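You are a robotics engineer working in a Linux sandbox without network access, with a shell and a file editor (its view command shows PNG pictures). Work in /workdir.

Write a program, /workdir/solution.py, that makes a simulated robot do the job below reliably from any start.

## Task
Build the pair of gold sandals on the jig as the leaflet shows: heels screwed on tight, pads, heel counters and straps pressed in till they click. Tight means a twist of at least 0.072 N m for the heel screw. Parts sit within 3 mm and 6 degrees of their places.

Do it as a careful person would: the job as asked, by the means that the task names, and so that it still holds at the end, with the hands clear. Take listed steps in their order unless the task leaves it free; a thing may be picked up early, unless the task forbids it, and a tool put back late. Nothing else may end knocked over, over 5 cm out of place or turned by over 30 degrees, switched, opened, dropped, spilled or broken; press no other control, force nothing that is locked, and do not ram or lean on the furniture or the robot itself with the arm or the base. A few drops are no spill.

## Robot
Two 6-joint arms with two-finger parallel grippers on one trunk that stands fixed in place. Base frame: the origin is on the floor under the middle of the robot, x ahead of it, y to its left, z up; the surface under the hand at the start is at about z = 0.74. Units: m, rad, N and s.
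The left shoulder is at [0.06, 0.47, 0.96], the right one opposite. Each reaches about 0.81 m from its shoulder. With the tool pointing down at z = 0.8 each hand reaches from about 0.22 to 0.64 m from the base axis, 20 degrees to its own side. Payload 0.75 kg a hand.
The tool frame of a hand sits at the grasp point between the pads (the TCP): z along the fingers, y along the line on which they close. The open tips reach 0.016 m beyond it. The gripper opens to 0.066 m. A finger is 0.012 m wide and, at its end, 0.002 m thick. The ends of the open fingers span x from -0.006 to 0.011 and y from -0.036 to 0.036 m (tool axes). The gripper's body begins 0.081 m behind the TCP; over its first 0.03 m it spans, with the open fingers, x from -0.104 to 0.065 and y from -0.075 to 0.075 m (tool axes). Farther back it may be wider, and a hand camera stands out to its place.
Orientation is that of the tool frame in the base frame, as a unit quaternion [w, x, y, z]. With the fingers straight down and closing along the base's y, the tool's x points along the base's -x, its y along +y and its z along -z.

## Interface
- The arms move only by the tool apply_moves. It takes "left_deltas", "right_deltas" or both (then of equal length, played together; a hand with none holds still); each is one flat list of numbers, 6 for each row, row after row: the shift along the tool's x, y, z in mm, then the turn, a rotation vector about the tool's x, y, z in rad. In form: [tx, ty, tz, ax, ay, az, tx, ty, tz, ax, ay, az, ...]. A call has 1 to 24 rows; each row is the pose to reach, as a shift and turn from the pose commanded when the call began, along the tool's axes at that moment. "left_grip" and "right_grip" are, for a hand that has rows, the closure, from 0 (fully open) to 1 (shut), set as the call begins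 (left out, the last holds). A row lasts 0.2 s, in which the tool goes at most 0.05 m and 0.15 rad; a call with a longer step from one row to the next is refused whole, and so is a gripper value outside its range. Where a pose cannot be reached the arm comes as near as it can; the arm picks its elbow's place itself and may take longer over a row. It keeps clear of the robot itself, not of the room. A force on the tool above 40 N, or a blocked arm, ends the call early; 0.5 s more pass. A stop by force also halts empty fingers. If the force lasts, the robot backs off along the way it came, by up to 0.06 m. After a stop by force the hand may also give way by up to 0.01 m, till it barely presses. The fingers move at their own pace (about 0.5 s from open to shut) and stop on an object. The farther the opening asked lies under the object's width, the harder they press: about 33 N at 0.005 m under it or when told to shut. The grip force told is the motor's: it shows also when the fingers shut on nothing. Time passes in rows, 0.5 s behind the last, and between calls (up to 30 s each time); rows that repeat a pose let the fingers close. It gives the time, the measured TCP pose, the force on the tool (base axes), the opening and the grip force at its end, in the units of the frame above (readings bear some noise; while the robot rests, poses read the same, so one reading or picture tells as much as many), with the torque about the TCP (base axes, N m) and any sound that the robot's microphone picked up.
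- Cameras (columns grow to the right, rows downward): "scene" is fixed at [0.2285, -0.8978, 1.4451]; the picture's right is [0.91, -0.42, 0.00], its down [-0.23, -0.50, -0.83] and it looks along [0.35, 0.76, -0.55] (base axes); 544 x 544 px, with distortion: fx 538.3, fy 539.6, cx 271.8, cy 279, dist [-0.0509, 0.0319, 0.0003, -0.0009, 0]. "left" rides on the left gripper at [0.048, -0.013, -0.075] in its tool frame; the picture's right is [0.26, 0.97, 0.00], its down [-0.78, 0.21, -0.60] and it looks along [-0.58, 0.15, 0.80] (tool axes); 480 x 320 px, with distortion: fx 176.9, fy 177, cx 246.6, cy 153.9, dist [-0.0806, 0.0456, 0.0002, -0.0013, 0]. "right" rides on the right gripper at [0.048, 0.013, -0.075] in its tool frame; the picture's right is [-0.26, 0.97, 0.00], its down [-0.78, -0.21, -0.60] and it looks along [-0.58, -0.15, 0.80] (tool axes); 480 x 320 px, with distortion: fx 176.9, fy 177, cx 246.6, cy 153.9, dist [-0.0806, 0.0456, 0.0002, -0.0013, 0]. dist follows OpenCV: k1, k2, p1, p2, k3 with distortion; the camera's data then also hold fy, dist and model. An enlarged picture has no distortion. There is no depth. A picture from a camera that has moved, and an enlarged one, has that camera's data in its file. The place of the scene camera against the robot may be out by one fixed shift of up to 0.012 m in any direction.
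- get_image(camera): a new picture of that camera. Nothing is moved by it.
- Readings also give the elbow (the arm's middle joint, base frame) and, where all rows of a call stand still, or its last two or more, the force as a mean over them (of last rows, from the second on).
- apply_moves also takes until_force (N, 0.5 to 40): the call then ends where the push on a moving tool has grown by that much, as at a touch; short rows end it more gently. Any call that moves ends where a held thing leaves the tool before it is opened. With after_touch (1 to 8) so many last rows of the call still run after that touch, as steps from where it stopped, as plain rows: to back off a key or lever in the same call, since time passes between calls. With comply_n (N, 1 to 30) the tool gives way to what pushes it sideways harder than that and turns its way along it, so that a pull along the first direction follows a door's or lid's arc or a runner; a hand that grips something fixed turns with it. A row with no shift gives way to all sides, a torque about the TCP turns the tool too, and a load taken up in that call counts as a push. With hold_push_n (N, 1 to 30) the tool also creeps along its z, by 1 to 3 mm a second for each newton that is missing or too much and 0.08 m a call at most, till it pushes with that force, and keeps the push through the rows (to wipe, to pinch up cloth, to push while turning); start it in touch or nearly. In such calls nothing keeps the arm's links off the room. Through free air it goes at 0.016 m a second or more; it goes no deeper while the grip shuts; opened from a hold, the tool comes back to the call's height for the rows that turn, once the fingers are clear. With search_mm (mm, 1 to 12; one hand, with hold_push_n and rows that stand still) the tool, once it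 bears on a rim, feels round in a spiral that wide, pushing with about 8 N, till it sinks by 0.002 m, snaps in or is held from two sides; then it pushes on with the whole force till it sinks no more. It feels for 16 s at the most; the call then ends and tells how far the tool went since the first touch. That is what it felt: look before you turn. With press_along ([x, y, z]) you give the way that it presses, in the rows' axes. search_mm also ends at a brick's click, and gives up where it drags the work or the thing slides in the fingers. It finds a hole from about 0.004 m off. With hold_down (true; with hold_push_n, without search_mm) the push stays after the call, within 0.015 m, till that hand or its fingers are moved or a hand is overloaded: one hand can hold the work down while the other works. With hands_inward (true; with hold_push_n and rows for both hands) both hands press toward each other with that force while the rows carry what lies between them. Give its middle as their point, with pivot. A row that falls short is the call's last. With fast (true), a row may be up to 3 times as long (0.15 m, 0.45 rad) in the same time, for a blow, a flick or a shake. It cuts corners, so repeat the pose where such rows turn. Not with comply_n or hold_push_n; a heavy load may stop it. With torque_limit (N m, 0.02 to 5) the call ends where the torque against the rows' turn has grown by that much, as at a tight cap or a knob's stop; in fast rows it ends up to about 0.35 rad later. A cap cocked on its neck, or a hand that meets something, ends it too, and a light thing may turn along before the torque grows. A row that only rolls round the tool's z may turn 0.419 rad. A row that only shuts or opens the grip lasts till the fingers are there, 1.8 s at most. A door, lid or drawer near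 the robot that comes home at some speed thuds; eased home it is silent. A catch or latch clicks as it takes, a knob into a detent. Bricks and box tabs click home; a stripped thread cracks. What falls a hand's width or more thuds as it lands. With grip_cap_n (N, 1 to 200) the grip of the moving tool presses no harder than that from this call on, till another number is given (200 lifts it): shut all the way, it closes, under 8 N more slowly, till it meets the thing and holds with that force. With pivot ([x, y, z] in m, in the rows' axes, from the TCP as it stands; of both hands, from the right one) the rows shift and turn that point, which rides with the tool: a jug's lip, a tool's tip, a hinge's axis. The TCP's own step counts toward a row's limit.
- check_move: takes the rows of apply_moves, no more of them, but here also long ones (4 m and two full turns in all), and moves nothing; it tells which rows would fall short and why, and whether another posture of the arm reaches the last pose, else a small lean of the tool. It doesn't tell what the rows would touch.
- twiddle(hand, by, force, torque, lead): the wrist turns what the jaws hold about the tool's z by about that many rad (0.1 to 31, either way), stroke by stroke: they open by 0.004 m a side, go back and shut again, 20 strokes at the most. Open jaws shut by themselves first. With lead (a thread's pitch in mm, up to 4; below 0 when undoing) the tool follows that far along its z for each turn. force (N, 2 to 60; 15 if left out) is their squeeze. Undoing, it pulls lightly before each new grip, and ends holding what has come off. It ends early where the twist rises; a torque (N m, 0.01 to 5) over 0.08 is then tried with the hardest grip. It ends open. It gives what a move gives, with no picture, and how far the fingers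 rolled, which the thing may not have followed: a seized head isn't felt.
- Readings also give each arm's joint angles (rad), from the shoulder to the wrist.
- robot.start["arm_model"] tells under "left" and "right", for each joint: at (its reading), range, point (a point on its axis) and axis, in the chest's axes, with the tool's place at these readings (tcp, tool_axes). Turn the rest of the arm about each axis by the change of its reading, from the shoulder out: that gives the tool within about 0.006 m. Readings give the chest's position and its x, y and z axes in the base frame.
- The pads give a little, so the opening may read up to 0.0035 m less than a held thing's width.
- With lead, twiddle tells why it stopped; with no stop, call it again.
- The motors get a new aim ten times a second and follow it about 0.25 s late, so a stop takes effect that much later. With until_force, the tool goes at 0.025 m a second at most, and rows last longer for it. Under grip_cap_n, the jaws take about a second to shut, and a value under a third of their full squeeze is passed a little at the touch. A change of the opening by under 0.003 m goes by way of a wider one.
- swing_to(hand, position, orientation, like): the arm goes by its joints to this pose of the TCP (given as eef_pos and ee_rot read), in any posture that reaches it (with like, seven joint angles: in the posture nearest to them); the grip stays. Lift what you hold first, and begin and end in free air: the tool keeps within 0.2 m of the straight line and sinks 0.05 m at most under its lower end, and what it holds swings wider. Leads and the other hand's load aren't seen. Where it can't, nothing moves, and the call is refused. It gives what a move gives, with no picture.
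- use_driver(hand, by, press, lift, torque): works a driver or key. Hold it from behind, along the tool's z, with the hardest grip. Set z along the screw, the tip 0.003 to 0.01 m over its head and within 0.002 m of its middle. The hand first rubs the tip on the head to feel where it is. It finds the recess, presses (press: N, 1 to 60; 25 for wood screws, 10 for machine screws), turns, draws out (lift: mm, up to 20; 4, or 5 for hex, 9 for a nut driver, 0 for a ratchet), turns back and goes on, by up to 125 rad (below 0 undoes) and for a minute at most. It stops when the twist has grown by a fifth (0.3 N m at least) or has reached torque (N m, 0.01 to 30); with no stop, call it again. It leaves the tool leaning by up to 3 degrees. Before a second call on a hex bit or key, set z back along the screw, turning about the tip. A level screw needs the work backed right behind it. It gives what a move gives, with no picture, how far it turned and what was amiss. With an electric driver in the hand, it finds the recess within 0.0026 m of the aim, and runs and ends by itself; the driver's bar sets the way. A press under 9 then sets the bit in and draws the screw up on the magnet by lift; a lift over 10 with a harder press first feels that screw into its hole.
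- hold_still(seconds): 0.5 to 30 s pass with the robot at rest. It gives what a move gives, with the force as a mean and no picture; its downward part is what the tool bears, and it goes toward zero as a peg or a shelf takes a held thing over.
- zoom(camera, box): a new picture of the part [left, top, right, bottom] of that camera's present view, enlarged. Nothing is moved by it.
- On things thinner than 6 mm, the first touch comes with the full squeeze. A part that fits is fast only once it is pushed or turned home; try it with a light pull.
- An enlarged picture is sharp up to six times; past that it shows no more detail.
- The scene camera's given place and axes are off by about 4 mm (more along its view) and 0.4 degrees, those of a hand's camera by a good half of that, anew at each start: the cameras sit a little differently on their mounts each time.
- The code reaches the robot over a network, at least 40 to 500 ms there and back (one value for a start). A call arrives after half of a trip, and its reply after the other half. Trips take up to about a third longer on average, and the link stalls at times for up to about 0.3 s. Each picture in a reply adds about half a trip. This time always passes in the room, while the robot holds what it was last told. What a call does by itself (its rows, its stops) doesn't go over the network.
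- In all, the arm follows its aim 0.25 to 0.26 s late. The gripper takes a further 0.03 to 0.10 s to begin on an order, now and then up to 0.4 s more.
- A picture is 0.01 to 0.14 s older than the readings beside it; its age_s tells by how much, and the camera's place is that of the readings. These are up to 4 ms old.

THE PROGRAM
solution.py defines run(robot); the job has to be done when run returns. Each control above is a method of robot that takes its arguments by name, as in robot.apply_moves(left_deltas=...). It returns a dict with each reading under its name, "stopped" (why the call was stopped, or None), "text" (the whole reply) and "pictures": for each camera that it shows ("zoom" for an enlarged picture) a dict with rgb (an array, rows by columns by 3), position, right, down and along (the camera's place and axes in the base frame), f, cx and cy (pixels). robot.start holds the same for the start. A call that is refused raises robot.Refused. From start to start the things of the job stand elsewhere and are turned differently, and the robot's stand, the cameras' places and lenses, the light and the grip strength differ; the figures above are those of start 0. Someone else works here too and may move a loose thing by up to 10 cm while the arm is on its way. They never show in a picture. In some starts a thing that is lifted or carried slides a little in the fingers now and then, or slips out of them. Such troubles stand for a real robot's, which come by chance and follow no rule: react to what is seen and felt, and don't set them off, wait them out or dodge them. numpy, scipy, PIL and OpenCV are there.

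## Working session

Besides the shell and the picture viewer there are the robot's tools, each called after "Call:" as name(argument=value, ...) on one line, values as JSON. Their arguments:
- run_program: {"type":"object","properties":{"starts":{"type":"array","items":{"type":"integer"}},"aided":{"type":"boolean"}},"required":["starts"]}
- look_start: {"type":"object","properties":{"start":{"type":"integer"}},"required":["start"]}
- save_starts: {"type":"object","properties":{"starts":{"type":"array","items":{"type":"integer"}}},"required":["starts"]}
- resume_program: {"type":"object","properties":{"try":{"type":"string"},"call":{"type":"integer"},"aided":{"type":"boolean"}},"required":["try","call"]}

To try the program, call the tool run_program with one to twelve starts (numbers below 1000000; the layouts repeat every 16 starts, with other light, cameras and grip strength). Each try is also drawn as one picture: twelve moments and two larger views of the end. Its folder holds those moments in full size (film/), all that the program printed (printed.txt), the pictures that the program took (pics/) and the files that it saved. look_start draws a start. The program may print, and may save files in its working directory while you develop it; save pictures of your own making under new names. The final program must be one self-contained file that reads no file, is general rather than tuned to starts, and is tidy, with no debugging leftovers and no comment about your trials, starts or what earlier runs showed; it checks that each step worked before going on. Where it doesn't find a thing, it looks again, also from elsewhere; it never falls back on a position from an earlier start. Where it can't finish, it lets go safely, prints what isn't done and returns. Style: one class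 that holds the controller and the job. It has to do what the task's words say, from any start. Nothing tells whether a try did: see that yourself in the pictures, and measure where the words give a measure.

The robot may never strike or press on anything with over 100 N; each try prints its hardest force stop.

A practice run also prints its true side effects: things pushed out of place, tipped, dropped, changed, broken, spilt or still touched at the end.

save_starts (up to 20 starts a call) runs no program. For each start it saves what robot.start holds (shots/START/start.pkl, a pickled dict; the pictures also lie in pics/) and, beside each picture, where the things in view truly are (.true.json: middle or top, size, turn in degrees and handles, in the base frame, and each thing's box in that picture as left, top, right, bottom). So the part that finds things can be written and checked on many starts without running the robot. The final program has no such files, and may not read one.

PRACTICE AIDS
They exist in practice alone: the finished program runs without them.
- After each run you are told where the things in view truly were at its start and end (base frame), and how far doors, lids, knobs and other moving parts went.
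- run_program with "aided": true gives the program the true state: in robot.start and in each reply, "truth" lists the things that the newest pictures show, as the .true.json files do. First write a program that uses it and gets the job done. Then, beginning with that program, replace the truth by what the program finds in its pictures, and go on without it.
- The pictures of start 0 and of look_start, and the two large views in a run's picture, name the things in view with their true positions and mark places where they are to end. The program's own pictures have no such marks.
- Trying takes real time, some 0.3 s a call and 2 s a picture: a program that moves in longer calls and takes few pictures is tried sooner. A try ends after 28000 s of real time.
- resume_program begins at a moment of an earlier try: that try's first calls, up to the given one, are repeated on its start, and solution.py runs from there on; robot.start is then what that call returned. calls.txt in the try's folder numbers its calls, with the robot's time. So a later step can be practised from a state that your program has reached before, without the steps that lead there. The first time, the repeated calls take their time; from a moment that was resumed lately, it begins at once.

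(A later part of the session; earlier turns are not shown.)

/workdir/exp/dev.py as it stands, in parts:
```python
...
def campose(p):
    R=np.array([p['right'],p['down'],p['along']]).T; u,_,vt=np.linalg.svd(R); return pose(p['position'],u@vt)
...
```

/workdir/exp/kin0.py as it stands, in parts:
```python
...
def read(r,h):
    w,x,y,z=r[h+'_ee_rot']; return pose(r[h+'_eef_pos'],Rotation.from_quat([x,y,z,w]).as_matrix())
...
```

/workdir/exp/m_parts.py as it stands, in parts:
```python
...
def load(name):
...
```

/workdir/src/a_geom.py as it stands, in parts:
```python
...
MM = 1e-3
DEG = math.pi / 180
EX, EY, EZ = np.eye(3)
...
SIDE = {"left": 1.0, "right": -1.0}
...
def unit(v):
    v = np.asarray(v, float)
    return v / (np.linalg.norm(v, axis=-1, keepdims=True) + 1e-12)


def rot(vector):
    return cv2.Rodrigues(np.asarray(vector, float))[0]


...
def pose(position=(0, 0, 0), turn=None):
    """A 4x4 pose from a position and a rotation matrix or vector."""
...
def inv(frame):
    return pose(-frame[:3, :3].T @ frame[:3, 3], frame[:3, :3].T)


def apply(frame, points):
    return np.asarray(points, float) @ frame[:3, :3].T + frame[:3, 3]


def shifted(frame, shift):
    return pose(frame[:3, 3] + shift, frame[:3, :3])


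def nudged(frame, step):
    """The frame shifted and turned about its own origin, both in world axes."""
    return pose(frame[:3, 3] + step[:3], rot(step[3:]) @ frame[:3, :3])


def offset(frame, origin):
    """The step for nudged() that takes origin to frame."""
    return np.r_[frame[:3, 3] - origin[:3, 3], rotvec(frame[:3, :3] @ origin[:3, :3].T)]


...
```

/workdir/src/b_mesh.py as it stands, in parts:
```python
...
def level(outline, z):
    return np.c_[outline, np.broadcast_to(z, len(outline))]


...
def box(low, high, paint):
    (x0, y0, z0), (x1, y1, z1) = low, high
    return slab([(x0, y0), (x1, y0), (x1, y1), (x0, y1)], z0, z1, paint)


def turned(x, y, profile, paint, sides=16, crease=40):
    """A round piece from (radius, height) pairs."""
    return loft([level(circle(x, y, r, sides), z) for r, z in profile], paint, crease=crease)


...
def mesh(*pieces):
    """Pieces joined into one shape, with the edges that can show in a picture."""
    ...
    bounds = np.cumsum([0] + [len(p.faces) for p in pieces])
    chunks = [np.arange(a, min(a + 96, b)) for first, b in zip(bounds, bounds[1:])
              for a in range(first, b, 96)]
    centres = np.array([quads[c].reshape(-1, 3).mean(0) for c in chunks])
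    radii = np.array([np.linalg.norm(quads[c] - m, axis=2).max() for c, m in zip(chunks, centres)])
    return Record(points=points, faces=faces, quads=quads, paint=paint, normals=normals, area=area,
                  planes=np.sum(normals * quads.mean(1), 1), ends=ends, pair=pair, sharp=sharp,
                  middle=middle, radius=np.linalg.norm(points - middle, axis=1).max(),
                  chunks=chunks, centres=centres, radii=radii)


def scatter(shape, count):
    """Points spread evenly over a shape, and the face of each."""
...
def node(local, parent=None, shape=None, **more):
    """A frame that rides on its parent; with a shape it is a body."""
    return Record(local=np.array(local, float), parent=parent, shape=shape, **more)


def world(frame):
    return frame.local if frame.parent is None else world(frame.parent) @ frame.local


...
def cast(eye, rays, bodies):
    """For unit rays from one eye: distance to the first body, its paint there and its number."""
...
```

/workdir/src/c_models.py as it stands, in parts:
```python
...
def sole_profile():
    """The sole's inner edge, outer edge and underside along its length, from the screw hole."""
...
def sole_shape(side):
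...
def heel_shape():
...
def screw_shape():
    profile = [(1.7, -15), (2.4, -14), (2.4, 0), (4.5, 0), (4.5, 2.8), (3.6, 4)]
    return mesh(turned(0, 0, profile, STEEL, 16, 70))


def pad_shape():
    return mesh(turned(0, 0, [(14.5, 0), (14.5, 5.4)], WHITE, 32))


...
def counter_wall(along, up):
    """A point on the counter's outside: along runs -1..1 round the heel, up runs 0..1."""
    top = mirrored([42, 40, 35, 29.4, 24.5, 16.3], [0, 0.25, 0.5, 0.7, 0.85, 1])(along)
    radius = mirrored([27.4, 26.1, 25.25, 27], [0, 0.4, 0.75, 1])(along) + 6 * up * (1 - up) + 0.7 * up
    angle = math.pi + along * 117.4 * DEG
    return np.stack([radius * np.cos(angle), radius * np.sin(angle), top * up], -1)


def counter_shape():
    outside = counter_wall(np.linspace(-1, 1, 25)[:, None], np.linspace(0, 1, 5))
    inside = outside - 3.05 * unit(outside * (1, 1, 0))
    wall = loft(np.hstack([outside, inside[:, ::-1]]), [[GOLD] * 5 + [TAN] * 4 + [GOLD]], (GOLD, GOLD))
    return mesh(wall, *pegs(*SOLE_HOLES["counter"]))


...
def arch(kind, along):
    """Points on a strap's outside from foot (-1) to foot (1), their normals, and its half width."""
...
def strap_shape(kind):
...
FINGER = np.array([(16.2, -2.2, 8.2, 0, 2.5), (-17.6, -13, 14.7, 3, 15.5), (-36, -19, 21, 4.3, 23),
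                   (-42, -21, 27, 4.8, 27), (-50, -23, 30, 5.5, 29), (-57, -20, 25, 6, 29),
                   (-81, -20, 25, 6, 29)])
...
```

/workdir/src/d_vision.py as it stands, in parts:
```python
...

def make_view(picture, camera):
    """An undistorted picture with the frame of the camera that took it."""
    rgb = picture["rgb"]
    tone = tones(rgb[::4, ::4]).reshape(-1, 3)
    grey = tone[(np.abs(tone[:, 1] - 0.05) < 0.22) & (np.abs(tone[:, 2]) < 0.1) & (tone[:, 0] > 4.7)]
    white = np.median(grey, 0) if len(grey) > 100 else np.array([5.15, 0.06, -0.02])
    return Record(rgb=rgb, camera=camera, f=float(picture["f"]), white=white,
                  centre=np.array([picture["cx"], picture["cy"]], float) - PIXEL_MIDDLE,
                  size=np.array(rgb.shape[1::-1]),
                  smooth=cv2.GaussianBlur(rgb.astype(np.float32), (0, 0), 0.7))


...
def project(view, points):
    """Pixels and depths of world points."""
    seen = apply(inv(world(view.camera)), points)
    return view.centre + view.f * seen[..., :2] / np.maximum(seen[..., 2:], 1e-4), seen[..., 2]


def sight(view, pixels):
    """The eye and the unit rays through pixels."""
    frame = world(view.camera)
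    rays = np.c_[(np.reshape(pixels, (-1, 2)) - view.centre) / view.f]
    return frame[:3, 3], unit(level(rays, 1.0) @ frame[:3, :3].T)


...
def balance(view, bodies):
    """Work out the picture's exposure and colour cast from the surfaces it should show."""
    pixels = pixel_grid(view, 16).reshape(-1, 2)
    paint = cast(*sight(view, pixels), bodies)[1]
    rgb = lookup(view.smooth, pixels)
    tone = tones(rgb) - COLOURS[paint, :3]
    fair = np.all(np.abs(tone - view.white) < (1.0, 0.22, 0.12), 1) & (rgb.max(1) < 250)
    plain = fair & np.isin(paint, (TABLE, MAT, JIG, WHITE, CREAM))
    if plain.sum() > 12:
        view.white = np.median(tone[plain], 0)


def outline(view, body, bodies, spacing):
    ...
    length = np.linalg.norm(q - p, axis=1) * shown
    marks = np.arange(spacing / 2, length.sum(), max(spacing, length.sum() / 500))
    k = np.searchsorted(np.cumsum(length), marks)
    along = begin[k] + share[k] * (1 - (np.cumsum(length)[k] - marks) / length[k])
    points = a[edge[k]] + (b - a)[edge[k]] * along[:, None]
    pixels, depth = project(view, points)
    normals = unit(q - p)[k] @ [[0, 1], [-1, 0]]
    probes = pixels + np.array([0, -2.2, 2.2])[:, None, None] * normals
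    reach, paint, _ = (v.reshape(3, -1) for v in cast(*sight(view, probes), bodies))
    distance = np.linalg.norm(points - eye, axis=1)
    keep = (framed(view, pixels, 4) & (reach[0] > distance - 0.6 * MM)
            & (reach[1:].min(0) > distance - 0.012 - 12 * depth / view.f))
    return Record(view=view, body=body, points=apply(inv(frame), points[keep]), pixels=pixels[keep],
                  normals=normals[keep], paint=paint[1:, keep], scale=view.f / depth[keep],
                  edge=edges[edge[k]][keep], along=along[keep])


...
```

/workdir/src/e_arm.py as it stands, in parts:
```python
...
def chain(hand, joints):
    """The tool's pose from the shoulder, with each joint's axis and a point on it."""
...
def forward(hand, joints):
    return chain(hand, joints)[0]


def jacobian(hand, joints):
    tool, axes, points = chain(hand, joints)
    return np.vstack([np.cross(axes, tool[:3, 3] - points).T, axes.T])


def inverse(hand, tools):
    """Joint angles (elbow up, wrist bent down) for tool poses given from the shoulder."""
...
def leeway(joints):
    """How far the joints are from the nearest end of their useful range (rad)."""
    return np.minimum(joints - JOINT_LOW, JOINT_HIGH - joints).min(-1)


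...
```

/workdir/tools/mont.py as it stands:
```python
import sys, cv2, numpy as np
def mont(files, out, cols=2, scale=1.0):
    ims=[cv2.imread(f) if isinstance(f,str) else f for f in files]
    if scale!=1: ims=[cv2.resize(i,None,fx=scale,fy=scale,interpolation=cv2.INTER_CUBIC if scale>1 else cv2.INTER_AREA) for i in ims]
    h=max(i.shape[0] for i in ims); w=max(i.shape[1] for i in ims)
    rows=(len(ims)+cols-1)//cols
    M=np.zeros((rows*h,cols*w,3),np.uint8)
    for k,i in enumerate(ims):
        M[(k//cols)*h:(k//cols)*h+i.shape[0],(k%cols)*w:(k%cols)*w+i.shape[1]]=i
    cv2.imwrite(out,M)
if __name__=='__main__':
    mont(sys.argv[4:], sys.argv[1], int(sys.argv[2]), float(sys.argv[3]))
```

View /workdir/tmp/a.png

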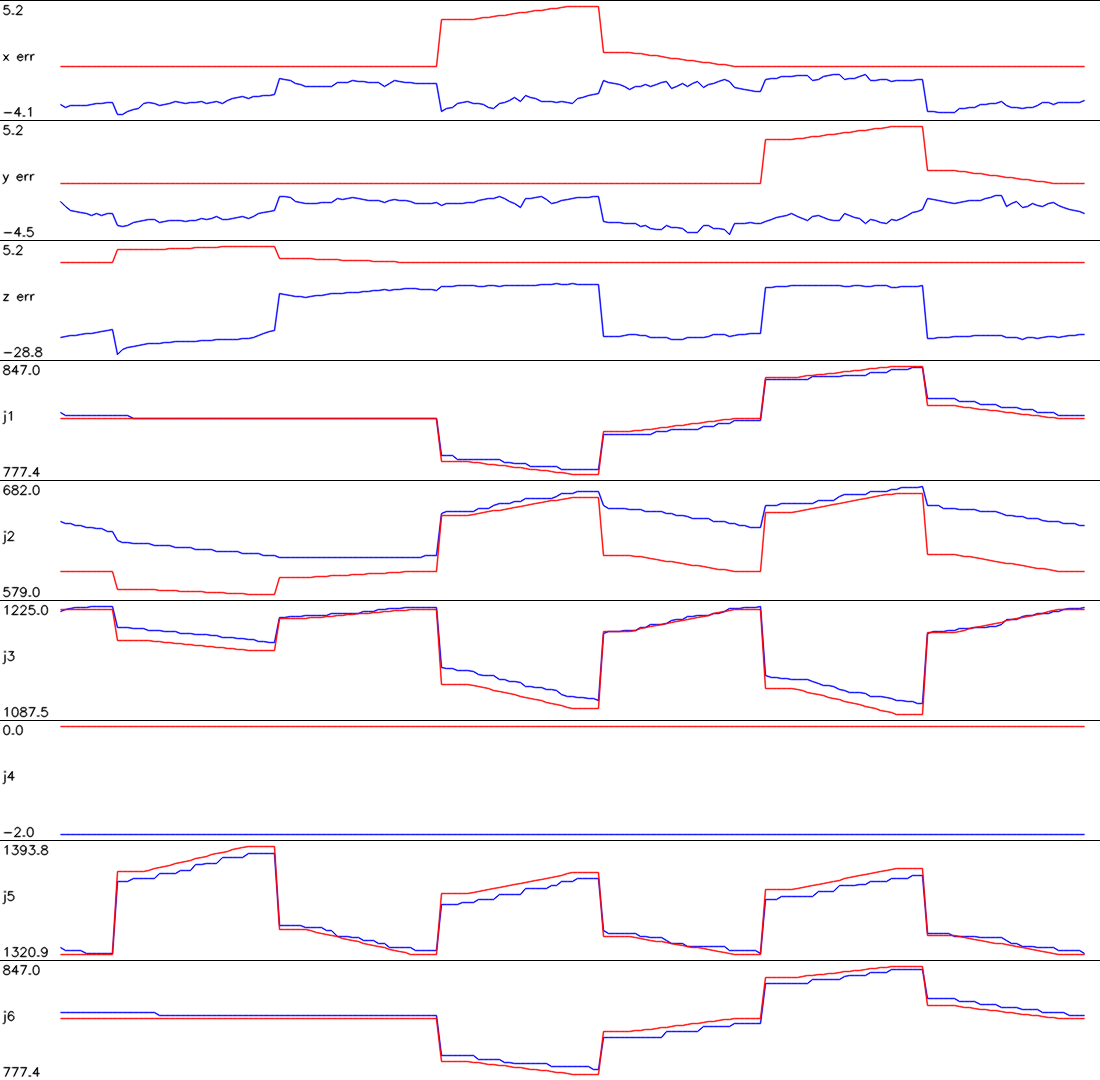

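```bash
cd /workdir && cat >> src/e_arm.py <<'E'


MOUNTS = {"left": pose((0.048, -0.013, -0.075), (-0.5443, -0.4189, 1.2644)),
          "right": pose((0.048, 0.013, -0.075), (-0.4485, -0.5834, 1.759))}
# What the readings may be out by: six joint zeros, the camera on its mount, the shoulder's place.
BIAS_SPREAD = np.r_[0.03, 0.01, 0.01, 0.06, 0.06, 0.06, [0.002] * 3, [0.004] * 3, [0.015] * 3]
WIDEST = 0.066


def read_joints(hand, reply):
    """Joint angles from a reply, sharpened with its finer reading of the tool's pose."""
    w, x, y, z = reply[hand + "_ee_rot"]
    tool = pose(reply[hand + "_eef_pos"] - shoulder_of(hand), Rotation.from_quat([x, y, z, w]).as_matrix())
    joints = np.delete(reply[hand + "_joint angles"], 2)
    weight = np.array([8.0, 8, 8, 1, 1, 1])
    rows = jacobian(hand, joints) * weight[:, None]
    wrong = offset(tool, forward(hand, joints)) * weight
    return joints + np.linalg.solve(rows.T @ rows + np.eye(6), rows.T @ wrong)


def shoulder_of(hand):
    return np.array([0.06, 0.47 * SIDE[hand], 0.96])


def tool_at(arm, joints):
    """Where the tool truly is, in the world, at these readings."""
    return shifted(arm.base, arm.bias[12:]) @ forward(arm.hand, joints + arm.bias[:6])


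def joints_for(arm, tools):
    """The readings at which the tool truly has these world poses."""
    return inverse(arm.hand, inv(shifted(arm.base, arm.bias[12:])) @ tools) - arm.bias[:6]


def mount_of(arm):
    return nudged(MOUNTS[arm.hand], arm.bias[6:12])


def calibrate(arm):
    """Fit the arm's biases to all the camera poses that pictures have given so far."""
    for _ in range(6 if len(arm.sightings) < 10 else 2):
        normal, right = np.diag(BIAS_SPREAD ** -2), -arm.bias / BIAS_SPREAD ** 2
        base = shifted(arm.base, arm.bias[12:])
        for joints, seen, information in arm.sightings:
            tool, axes, points = chain(arm.hand, joints + arm.bias[:6])
            tool, axes = base @ tool, axes @ base[:3, :3].T
            camera = tool @ mount_of(arm)
            rows = np.zeros((6, 15))
            rows[:3, :6], rows[3:, :6] = np.cross(axes, camera[:3, 3] - apply(base, points)).T, axes.T
            rows[:3, 6:9] = rows[3:, 9:12] = tool[:3, :3]
            rows[:3, 12:] = np.eye(3)
            wrong = offset(seen, camera)
            pull = rows.T @ information / math.sqrt(1 + wrong @ information @ wrong / 12)
            normal, right = normal + pull @ rows, right + pull @ wrong
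        arm.bias = arm.bias + np.linalg.solve(normal, right)
E
python - <<'E'
s=open('/workdir/src/b_mesh.py').read()
s=s.replace("chunks=chunks, centres=centres, radii=radii)","chunks=chunks, centres=centres, radii=radii, tree=None,\n                  boxes=np.array([(p.points.min(0), p.points.max(0)) for p in pieces]))")
open('/workdir/src/b_mesh.py','w').write(s)
s=open('/workdir/src/d_vision.py').read()
s=s.replace("def make_view(picture, camera):\n    \"\"\"An undistorted picture with the frame of the camera that took it.\"\"\"","def make_view(picture, camera, blinds=()):\n    \"\"\"An undistorted picture, with the frame of its camera and the robot's parts as they stood.\"\"\"")
s=s.replace("return Record(rgb=rgb, camera=camera,","return Record(rgb=rgb, camera=camera, blinds=list(blinds),")
s=s.replace("cast(*sight(view, pixels), bodies)[1]","cast(*sight(view, pixels), bodies + view.blinds)[1]").replace("cast(*sight(view, probes), bodies))","cast(*sight(view, probes), bodies + view.blinds))")
open('/workdir/src/d_vision.py','w').write(s)
E
cat >> src/c_models.py <<'E'


def palm_shape():
    return mesh(box((-22, -70, -125), (25, 70, -83), BLACK), box((-104, -21, -125), (-22, 21, -83), BLACK),
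                box((-30, -30, -215), (30, 30, -125), BLACK))


def lens_shape():
    return mesh(box((-14, -14, -28), (14, 14, -1), BLACK))


def link_shape():
    return mesh(box((-25, -25, -20), (25, 25, 320), BLACK))


def driver_shape():
    """The screwdriver, lying along x."""
    profile = ((9, -102), (15, -96), (16, -84), (15.5, -45), (13, -15), (13.5, -2), (9, 6))
    handle = turned(0, 0, profile, [RED, RED, BLACK, BLACK, RED, RED])
    shaft = turned(0, 0, [(3, 6), (3, 102)], STEEL, 8)
    for piece in (handle, shaft):
        piece.points = np.roll(piece.points, 1, 1)
    return mesh(handle, shaft)


def leaflet_shape():
    """The leaflet's face, from the middle of its lower edge: z runs up the sheet."""
    return mesh(box((0, -210, 0), (4, 210, 320), WHITE))
E
cat > src/f_plan.py <<'E'
from c_models import *  # DEV
from e_arm import *  # DEV


# ---------------------------------------------------------------- room to move

TIP = np.array([3.0, 0, 16.2]) * MM


def finger_balls():
    balls, z = [], 15.0
    while z > -75:
        x0, x1, inner, outer = (np.interp(-z, -FINGER[:, 0], column) for column in FINGER.T[1:])
        radius = (outer - inner) / 2
        across = np.linspace(x0 + 0.8 * radius, x1 - 0.8 * radius, round((x1 - x0) / radius / 1.5))
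        balls += [(x, inner + radius, z, radius) for x in across]
        z -= 1.3 * radius
    return np.array(balls) * MM


FINGER_BALLS = finger_balls()
PALM_BALLS = MM * np.array([(0, y, -106, 27) for y in (-50, -17, 17, 50)]
                           + [(-45, 0, -106, 27), (-80, 0, -106, 28), (54, 13, -87, 20), (54, -13, -87, 20),
                              (0, 0, -140, 42), (0, 0, -175, 42), (0, 0, -205, 45)])


def hand_balls(gap):
    """Balls (x, y, z, radius) that fill the gripper at this opening, in tool axes."""
    finger = FINGER_BALLS + (0, gap / 2, 0, 0)
    return np.vstack([finger, finger * (1, -1, 1, 1), PALM_BALLS])


def carried(frames, balls):
    """Balls moved into one frame or into each of many."""
    centres = balls[..., :3] @ np.swapaxes(frames[..., :3, :3], -1, -2) + frames[..., None, :3, 3]
    return np.concatenate([centres, np.broadcast_to(balls[..., 3:], centres.shape[:-1] + (1,))], -1)


def arm_balls(arm, joints):
    """Balls that fill the arm, its gripper and what that holds."""
    tool, _, points = chain(arm.hand, joints + arm.bias[:6])
    balls = hand_balls(arm.gap)
    if arm.held is not None:
        balls = np.vstack([balls, carried(arm.held.local, arm.held.shape.balls)])
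    links = np.vstack([np.linspace(points[0], points[2], 5), np.linspace(points[2], points[3], 8)])
    return carried(shifted(arm.base, arm.bias[12:]), np.vstack([carried(tool, balls), level(links, 0.045)]))


def skinned(shape):
    """The shape with points on its skin, so that distances to it are exact."""
    shape.tree = cKDTree(scatter(shape, int(shape.area.sum() / MM ** 2))[0])
    shape.boxes = np.array([(shape.points.min(0), shape.points.max(0))])
    shape.balls = level(scatter(shape, int(shape.area.sum() / (9 * MM) ** 2) + 10)[0], 2 * MM)
    return shape


def room(balls, bodies, enough):
    """The least distance from each set of balls to the bodies, up to what is enough."""
    flat = balls.reshape(-1, 4)
    least = np.full(len(flat), enough)
    for body in bodies if len(flat) else ():
        centres, boxes = apply(inv(world(body)), flat[:, :3]).T, body.shape.boxes[..., None]
        whole = np.maximum(boxes[:, 0].min(0) - centres, centres - boxes[:, 1].max(0))
        near = np.flatnonzero(whole.max(0) - flat[:, 3] < least)
        centres = centres[:, near]
        if body.shape.tree is not None:
            distance = body.shape.tree.query(centres.T, eps=0.03)[0]
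        else:
            beyond = np.maximum(boxes[:, 0] - centres, centres - boxes[:, 1])
            distance = (np.linalg.norm(np.maximum(beyond, 0), axis=1) + np.minimum(beyond.max(1), 0)).min(0)
        least[near] = np.minimum(least[near], distance - flat[near, 3])
    return least.reshape(balls.shape[:-1]).min(-1)


def between(balls, others):
    """The least distance from each set of balls to some other balls."""
    others = others[others[:, 3] > 4 * MM]
    square = (np.sum(balls[..., :3] ** 2, -1)[..., None] + np.sum(others[:, :3] ** 2, 1)
              - 2 * balls[..., :3] @ others[:, :3].T)
    return (np.sqrt(np.abs(square)) - others[:, 3] - balls[..., 3:]).min((-1, -2))


# ---------------------------------------------------------------- ways to hold the parts

def around(count):
    return np.arange(count) * 2 * math.pi / count


def heading(angle):
    return np.array([math.cos(angle), math.sin(angle), 0])


def facing(z, y):
    """Axes with the given z, and y as near to the given one as can be."""
    x = unit(np.cross(y, z))
    return np.stack([x, np.cross(z, x), np.broadcast_to(z, x.shape)], -1)


def pinches(kind, side=1):
    """Where a part can be pinched: middle, closing line, width, opening, reach past it (mm), cost."""
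    if kind == "heel":
        return [((0, 0, 39), heading(a * DEG), 47, 66, 6, abs(a - 90) / 200) for a in range(45, 136, 15)]
    if kind == "sole":
        edges, under = sole_profile()
        return [((x, side * edges(x).mean(), under(x) + 4), heading(90 * DEG + side * turn),
                 np.ptp(edges(x)), 66, 8, cost) for x, turn, cost in ((67, 0.03, 0), (25, 0, 1.5))]
    if kind == "screw":
        return [((0, 0, 2), heading(a), 9, 22, 3, 0) for a in around(24)[:12]]
    if kind == "pad":
        return [((0, 0, 3.2), heading(a), 29, 42, 2, 0) for a in around(24)[:12]]
    if kind == "counter":
        found = [((-1, 0, 16), EY, 53.6, 66, 5, 0)]
        for along in (-0.7, -0.5, -0.25, 0, 0.25, 0.5, 0.7):
            up = 1 - 8 / counter_wall(along, 1.0)[2]
            point = counter_wall(along, up)
            normal = unit(np.cross(counter_wall(along + 0.01, up) - point,
                                   counter_wall(along, up + 0.01) - point))
            found.append((point - 1.7 * normal, normal, 3.6, 15, 4, 0.7))
        return found
    along = np.array([-0.8, -0.65, -0.5, -0.25, 0, 0.25, 0.5, 0.65, 0.8] if kind == "wide" else [-0.72, 0.72])
    found = [((0, 0, 8), EY, 56.4, 66, 4, 0)] if kind == "bow" else []
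    for point, normal, half in zip(*arch(kind, along)):
        found.append((point - 1.7 * normal, normal, 3.6, 15, 4, 0.5))
        found.append((point - 1.6 * normal, EX, 2 * half, 2 * half + 14, 4, abs(point[1]) / 50))
    return found


def grasps_for(shape, spots):
    """All tool poses on a part that its own shape leaves room for."""
    rows = []
    for middle, line, width, opening, past, cost in spots:
        first = unit(np.cross(line, EZ) if abs(line[2]) < 0.9 else np.cross(line, EY))
        for angle, sign in itertools.product(around(32), (1, -1)):
            axes = facing(rot(line * angle) @ first, sign * line)
            rows.append((pose(np.array(middle) * MM - axes @ (TIP - EZ * past * MM), axes),
                         width * MM, opening * MM, cost))
    tools, widths, openings, costs = map(np.array, zip(*rows))
    part = [node(np.eye(4), shape=shape)]
    shut, parted = (np.array([hand_balls(gap) for gap in gaps]) for gaps in (widths + 2 * MM, openings))
    good = room(carried(tools, shut), part, MM) > 0.2 * MM
    for back in (0, 0.01, 0.02, 0.035):
        good[good] = room(carried(tools[good] @ pose(-back * EZ), parted[good]), part, 2 * MM) > 1.5 * MM
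    return Record(tools=tools[good], widths=widths[good], openings=openings[good], costs=costs[good],
                  balls=carried(tools[good], parted[good]))


def strain(arm, tools):
    """A cost for holding the tool at these poses; infinite where the arm can't."""
    spare = leeway(joints_for(arm, tools))
    lean = np.arccos(np.clip(-tools[..., 2, 2], -1, 1))
    return np.where(spare > 0, 0.8 * lean ** 2 + 12 * np.maximum(0.3 - spare, 0) ** 2, np.inf)


def crowding(clear):
    """A cost for having so little room round the gripper."""
    return np.where(clear > 0.4 * MM, 1.5 * np.maximum(1 - clear / (6 * MM), 0) ** 2, np.inf)
E
cat > exp/t.py <<'E'
from dev import *
from f_plan import *
for k,s in (('heel',heel_shape()),('sole',sole_shape(1)),('screw',screw_shape()),('pad',pad_shape()),('counter',counter_shape()),('wide',strap_shape('wide')),('bow',strap_shape('bow'))):
    t=time.time(); skinned(s); g=grasps_for(s,pinches(k)); print(k,len(g.tools),len(s.balls),np.unique(np.round(g.widths*1e3),return_counts=True),'%.2f'%(time.time()-t))
print(len(hand_balls(0)))
import json
for S in range(16):
    for t in json.load(open(f'/workdir/shots/{S}/pics/000_scene.true.json'))['things'] if 0 else []: pass
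d=json.load(open('/workdir/shots/0/pics/000_scene.true.json')); print(str(d)[:700])
E
cd exp; python t.py
```

```text
heel 448 115 (array([47.]), array([448])) 0.11
sole 57 393 (array([49., 53.]), array([10, 47])) 0.10
screw 768 15 (array([9.]), array([768])) 0.13
pad 768 32 (array([29.]), array([768])) 0.11
counter 135 114 (array([ 4., 54.]), array([71, 64])) 0.11
wide 716 80 (array([ 4., 15., 17., 19., 21., 22.]), array([140, 128, 128, 128, 128,  64])) 0.25
bow 154 73 (array([11., 56.]), array([90, 64])) 0.06
109
{'time_s': 0.0, 'things': [{'name': 'block heel', 'centre': [0.626, 0.349, 0.774], 'size': [0.046, 0.043, 0.05], 'yaw': 47.0, 'tilt': 0, 'foot_top_z': [0.749, 0.799], 'box': [201, 207, 219, 229]}, {'name': 'left sandal sole', 'centre': [0.505, 0.12, 0.775], 'size': [0.074, 0.24, 0.053], 'yaw': -90.0, 'tilt': 0, 'foot_top_z': [0.749, 0.802], 'box': [141, 260, 245, 285]}, {'name': 'block heel', 'centre': [0.478, 0.409, 0.765], 'size': [0.046, 0.043, 0.05], 'yaw': 120.0, 'tilt': 0, 'foot_top_z': [0.74, 0.79], 'box': [142, 212, 159, 234]}, {'name': 'right sandal sole', 'centre': [0.505, -0.24, 0.775], 'size': [0.074, 0.24, 0.053], 'yaw': -90.0, 'tilt': 0, 'foot_top_z': [0.749, 0.802], 'box': [19
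```

```bash
cd /workdir/exp && cat >> dev.py <<'E'
import json,glob
def truths(S):
    out={}
    for f in glob.glob(f'/workdir/shots/*/pics/000_*.true.json'):
        if int(f.split('/')[3])%16!=S%16: continue
        for t in json.load(open(f))['things']:
            if 'centre' in t: out[(t['name'],)+tuple(np.round(t['centre'],2))]=t
    B=np.array([t for t in out.values() if 'board' in t['name']][0]['centre']); B[2]=.74
    return B,list(out.values())
E
cat > t.py <<'E'
from dev import *
names=set()
for S in range(16):
    B,T=truths(S); names|={t['name'] for t in T}
    print(S,[(t['name'][:7],((t['centre']-B)*1e3).round().astype(int).tolist(),(np.array(t['size'])*1e3).astype(int).tolist(),t['yaw'],t['tilt']) for t in T if 'leaf' in t['name'] or ('driver' in t['name'] and S<2)], sum('screw'==t['name'][-5:] for t in T))
print(names)
E
python t.py; ls ../shots
```

```text
0 [('cross s', [0, -378, 24], [204, 34, 31], 0.0, 0)] 0
1 [('cross s', [0, -378, 24], [204, 34, 31], 0.0, 0)] 1
2 [] 2
3 [] 2
4 [] 1
5 [] 2
6 [] 2
7 [] 0
8 [] 1
9 [] 2
10 [] 1
11 [] 2
12 [] 1
13 [] 2
14 [] 0
15 [] 1
{'block heel', 'heel screw', 'bow strap', 'wide strap', 'red heater lead', 'cross screwdriver', 'right sandal sole', 'heel pad', 'left sandal sole', 'heel counter', 'sandal kit board', 'sandal jig'}
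0
1
10
11
12
13
14
15
2
3
4
5
6
7
8
9
```

```bash
cd /workdir/exp && cat > t.py <<'E'
from dev import *
ims=[]
for S in range(16):
    B,T=truths(S); st=pickle.load(open(f'/workdir/shots/{S}/start.pkl','rb')); p=st['pictures']['scene']
    v=make_view(p,node(shifted(campose(p),-B))); im=p['rgb'][...,::-1].copy()
    L=pose((.205,0,0),EY*35*DEG); c=apply(L,[(0,-.2,0),(0,.2,0),(0,.2,.32),(0,-.2,.32)])
    u,_=project(v,c); cv2.polylines(im,[u.astype(np.int32)],True,(0,0,255),1)
    m=u.mean(0); s=np.ptp(u,axis=0).max()*.75; M=np.array([[130/s,0,130-m[0]*130/s],[0,130/s,130-m[1]*130/s]]); ims.append(cv2.warpAffine(im,M,(260,260)))
mont(ims,'/workdir/tmp/a.png',4)
E
python t.py
```

```text
(no output)
```

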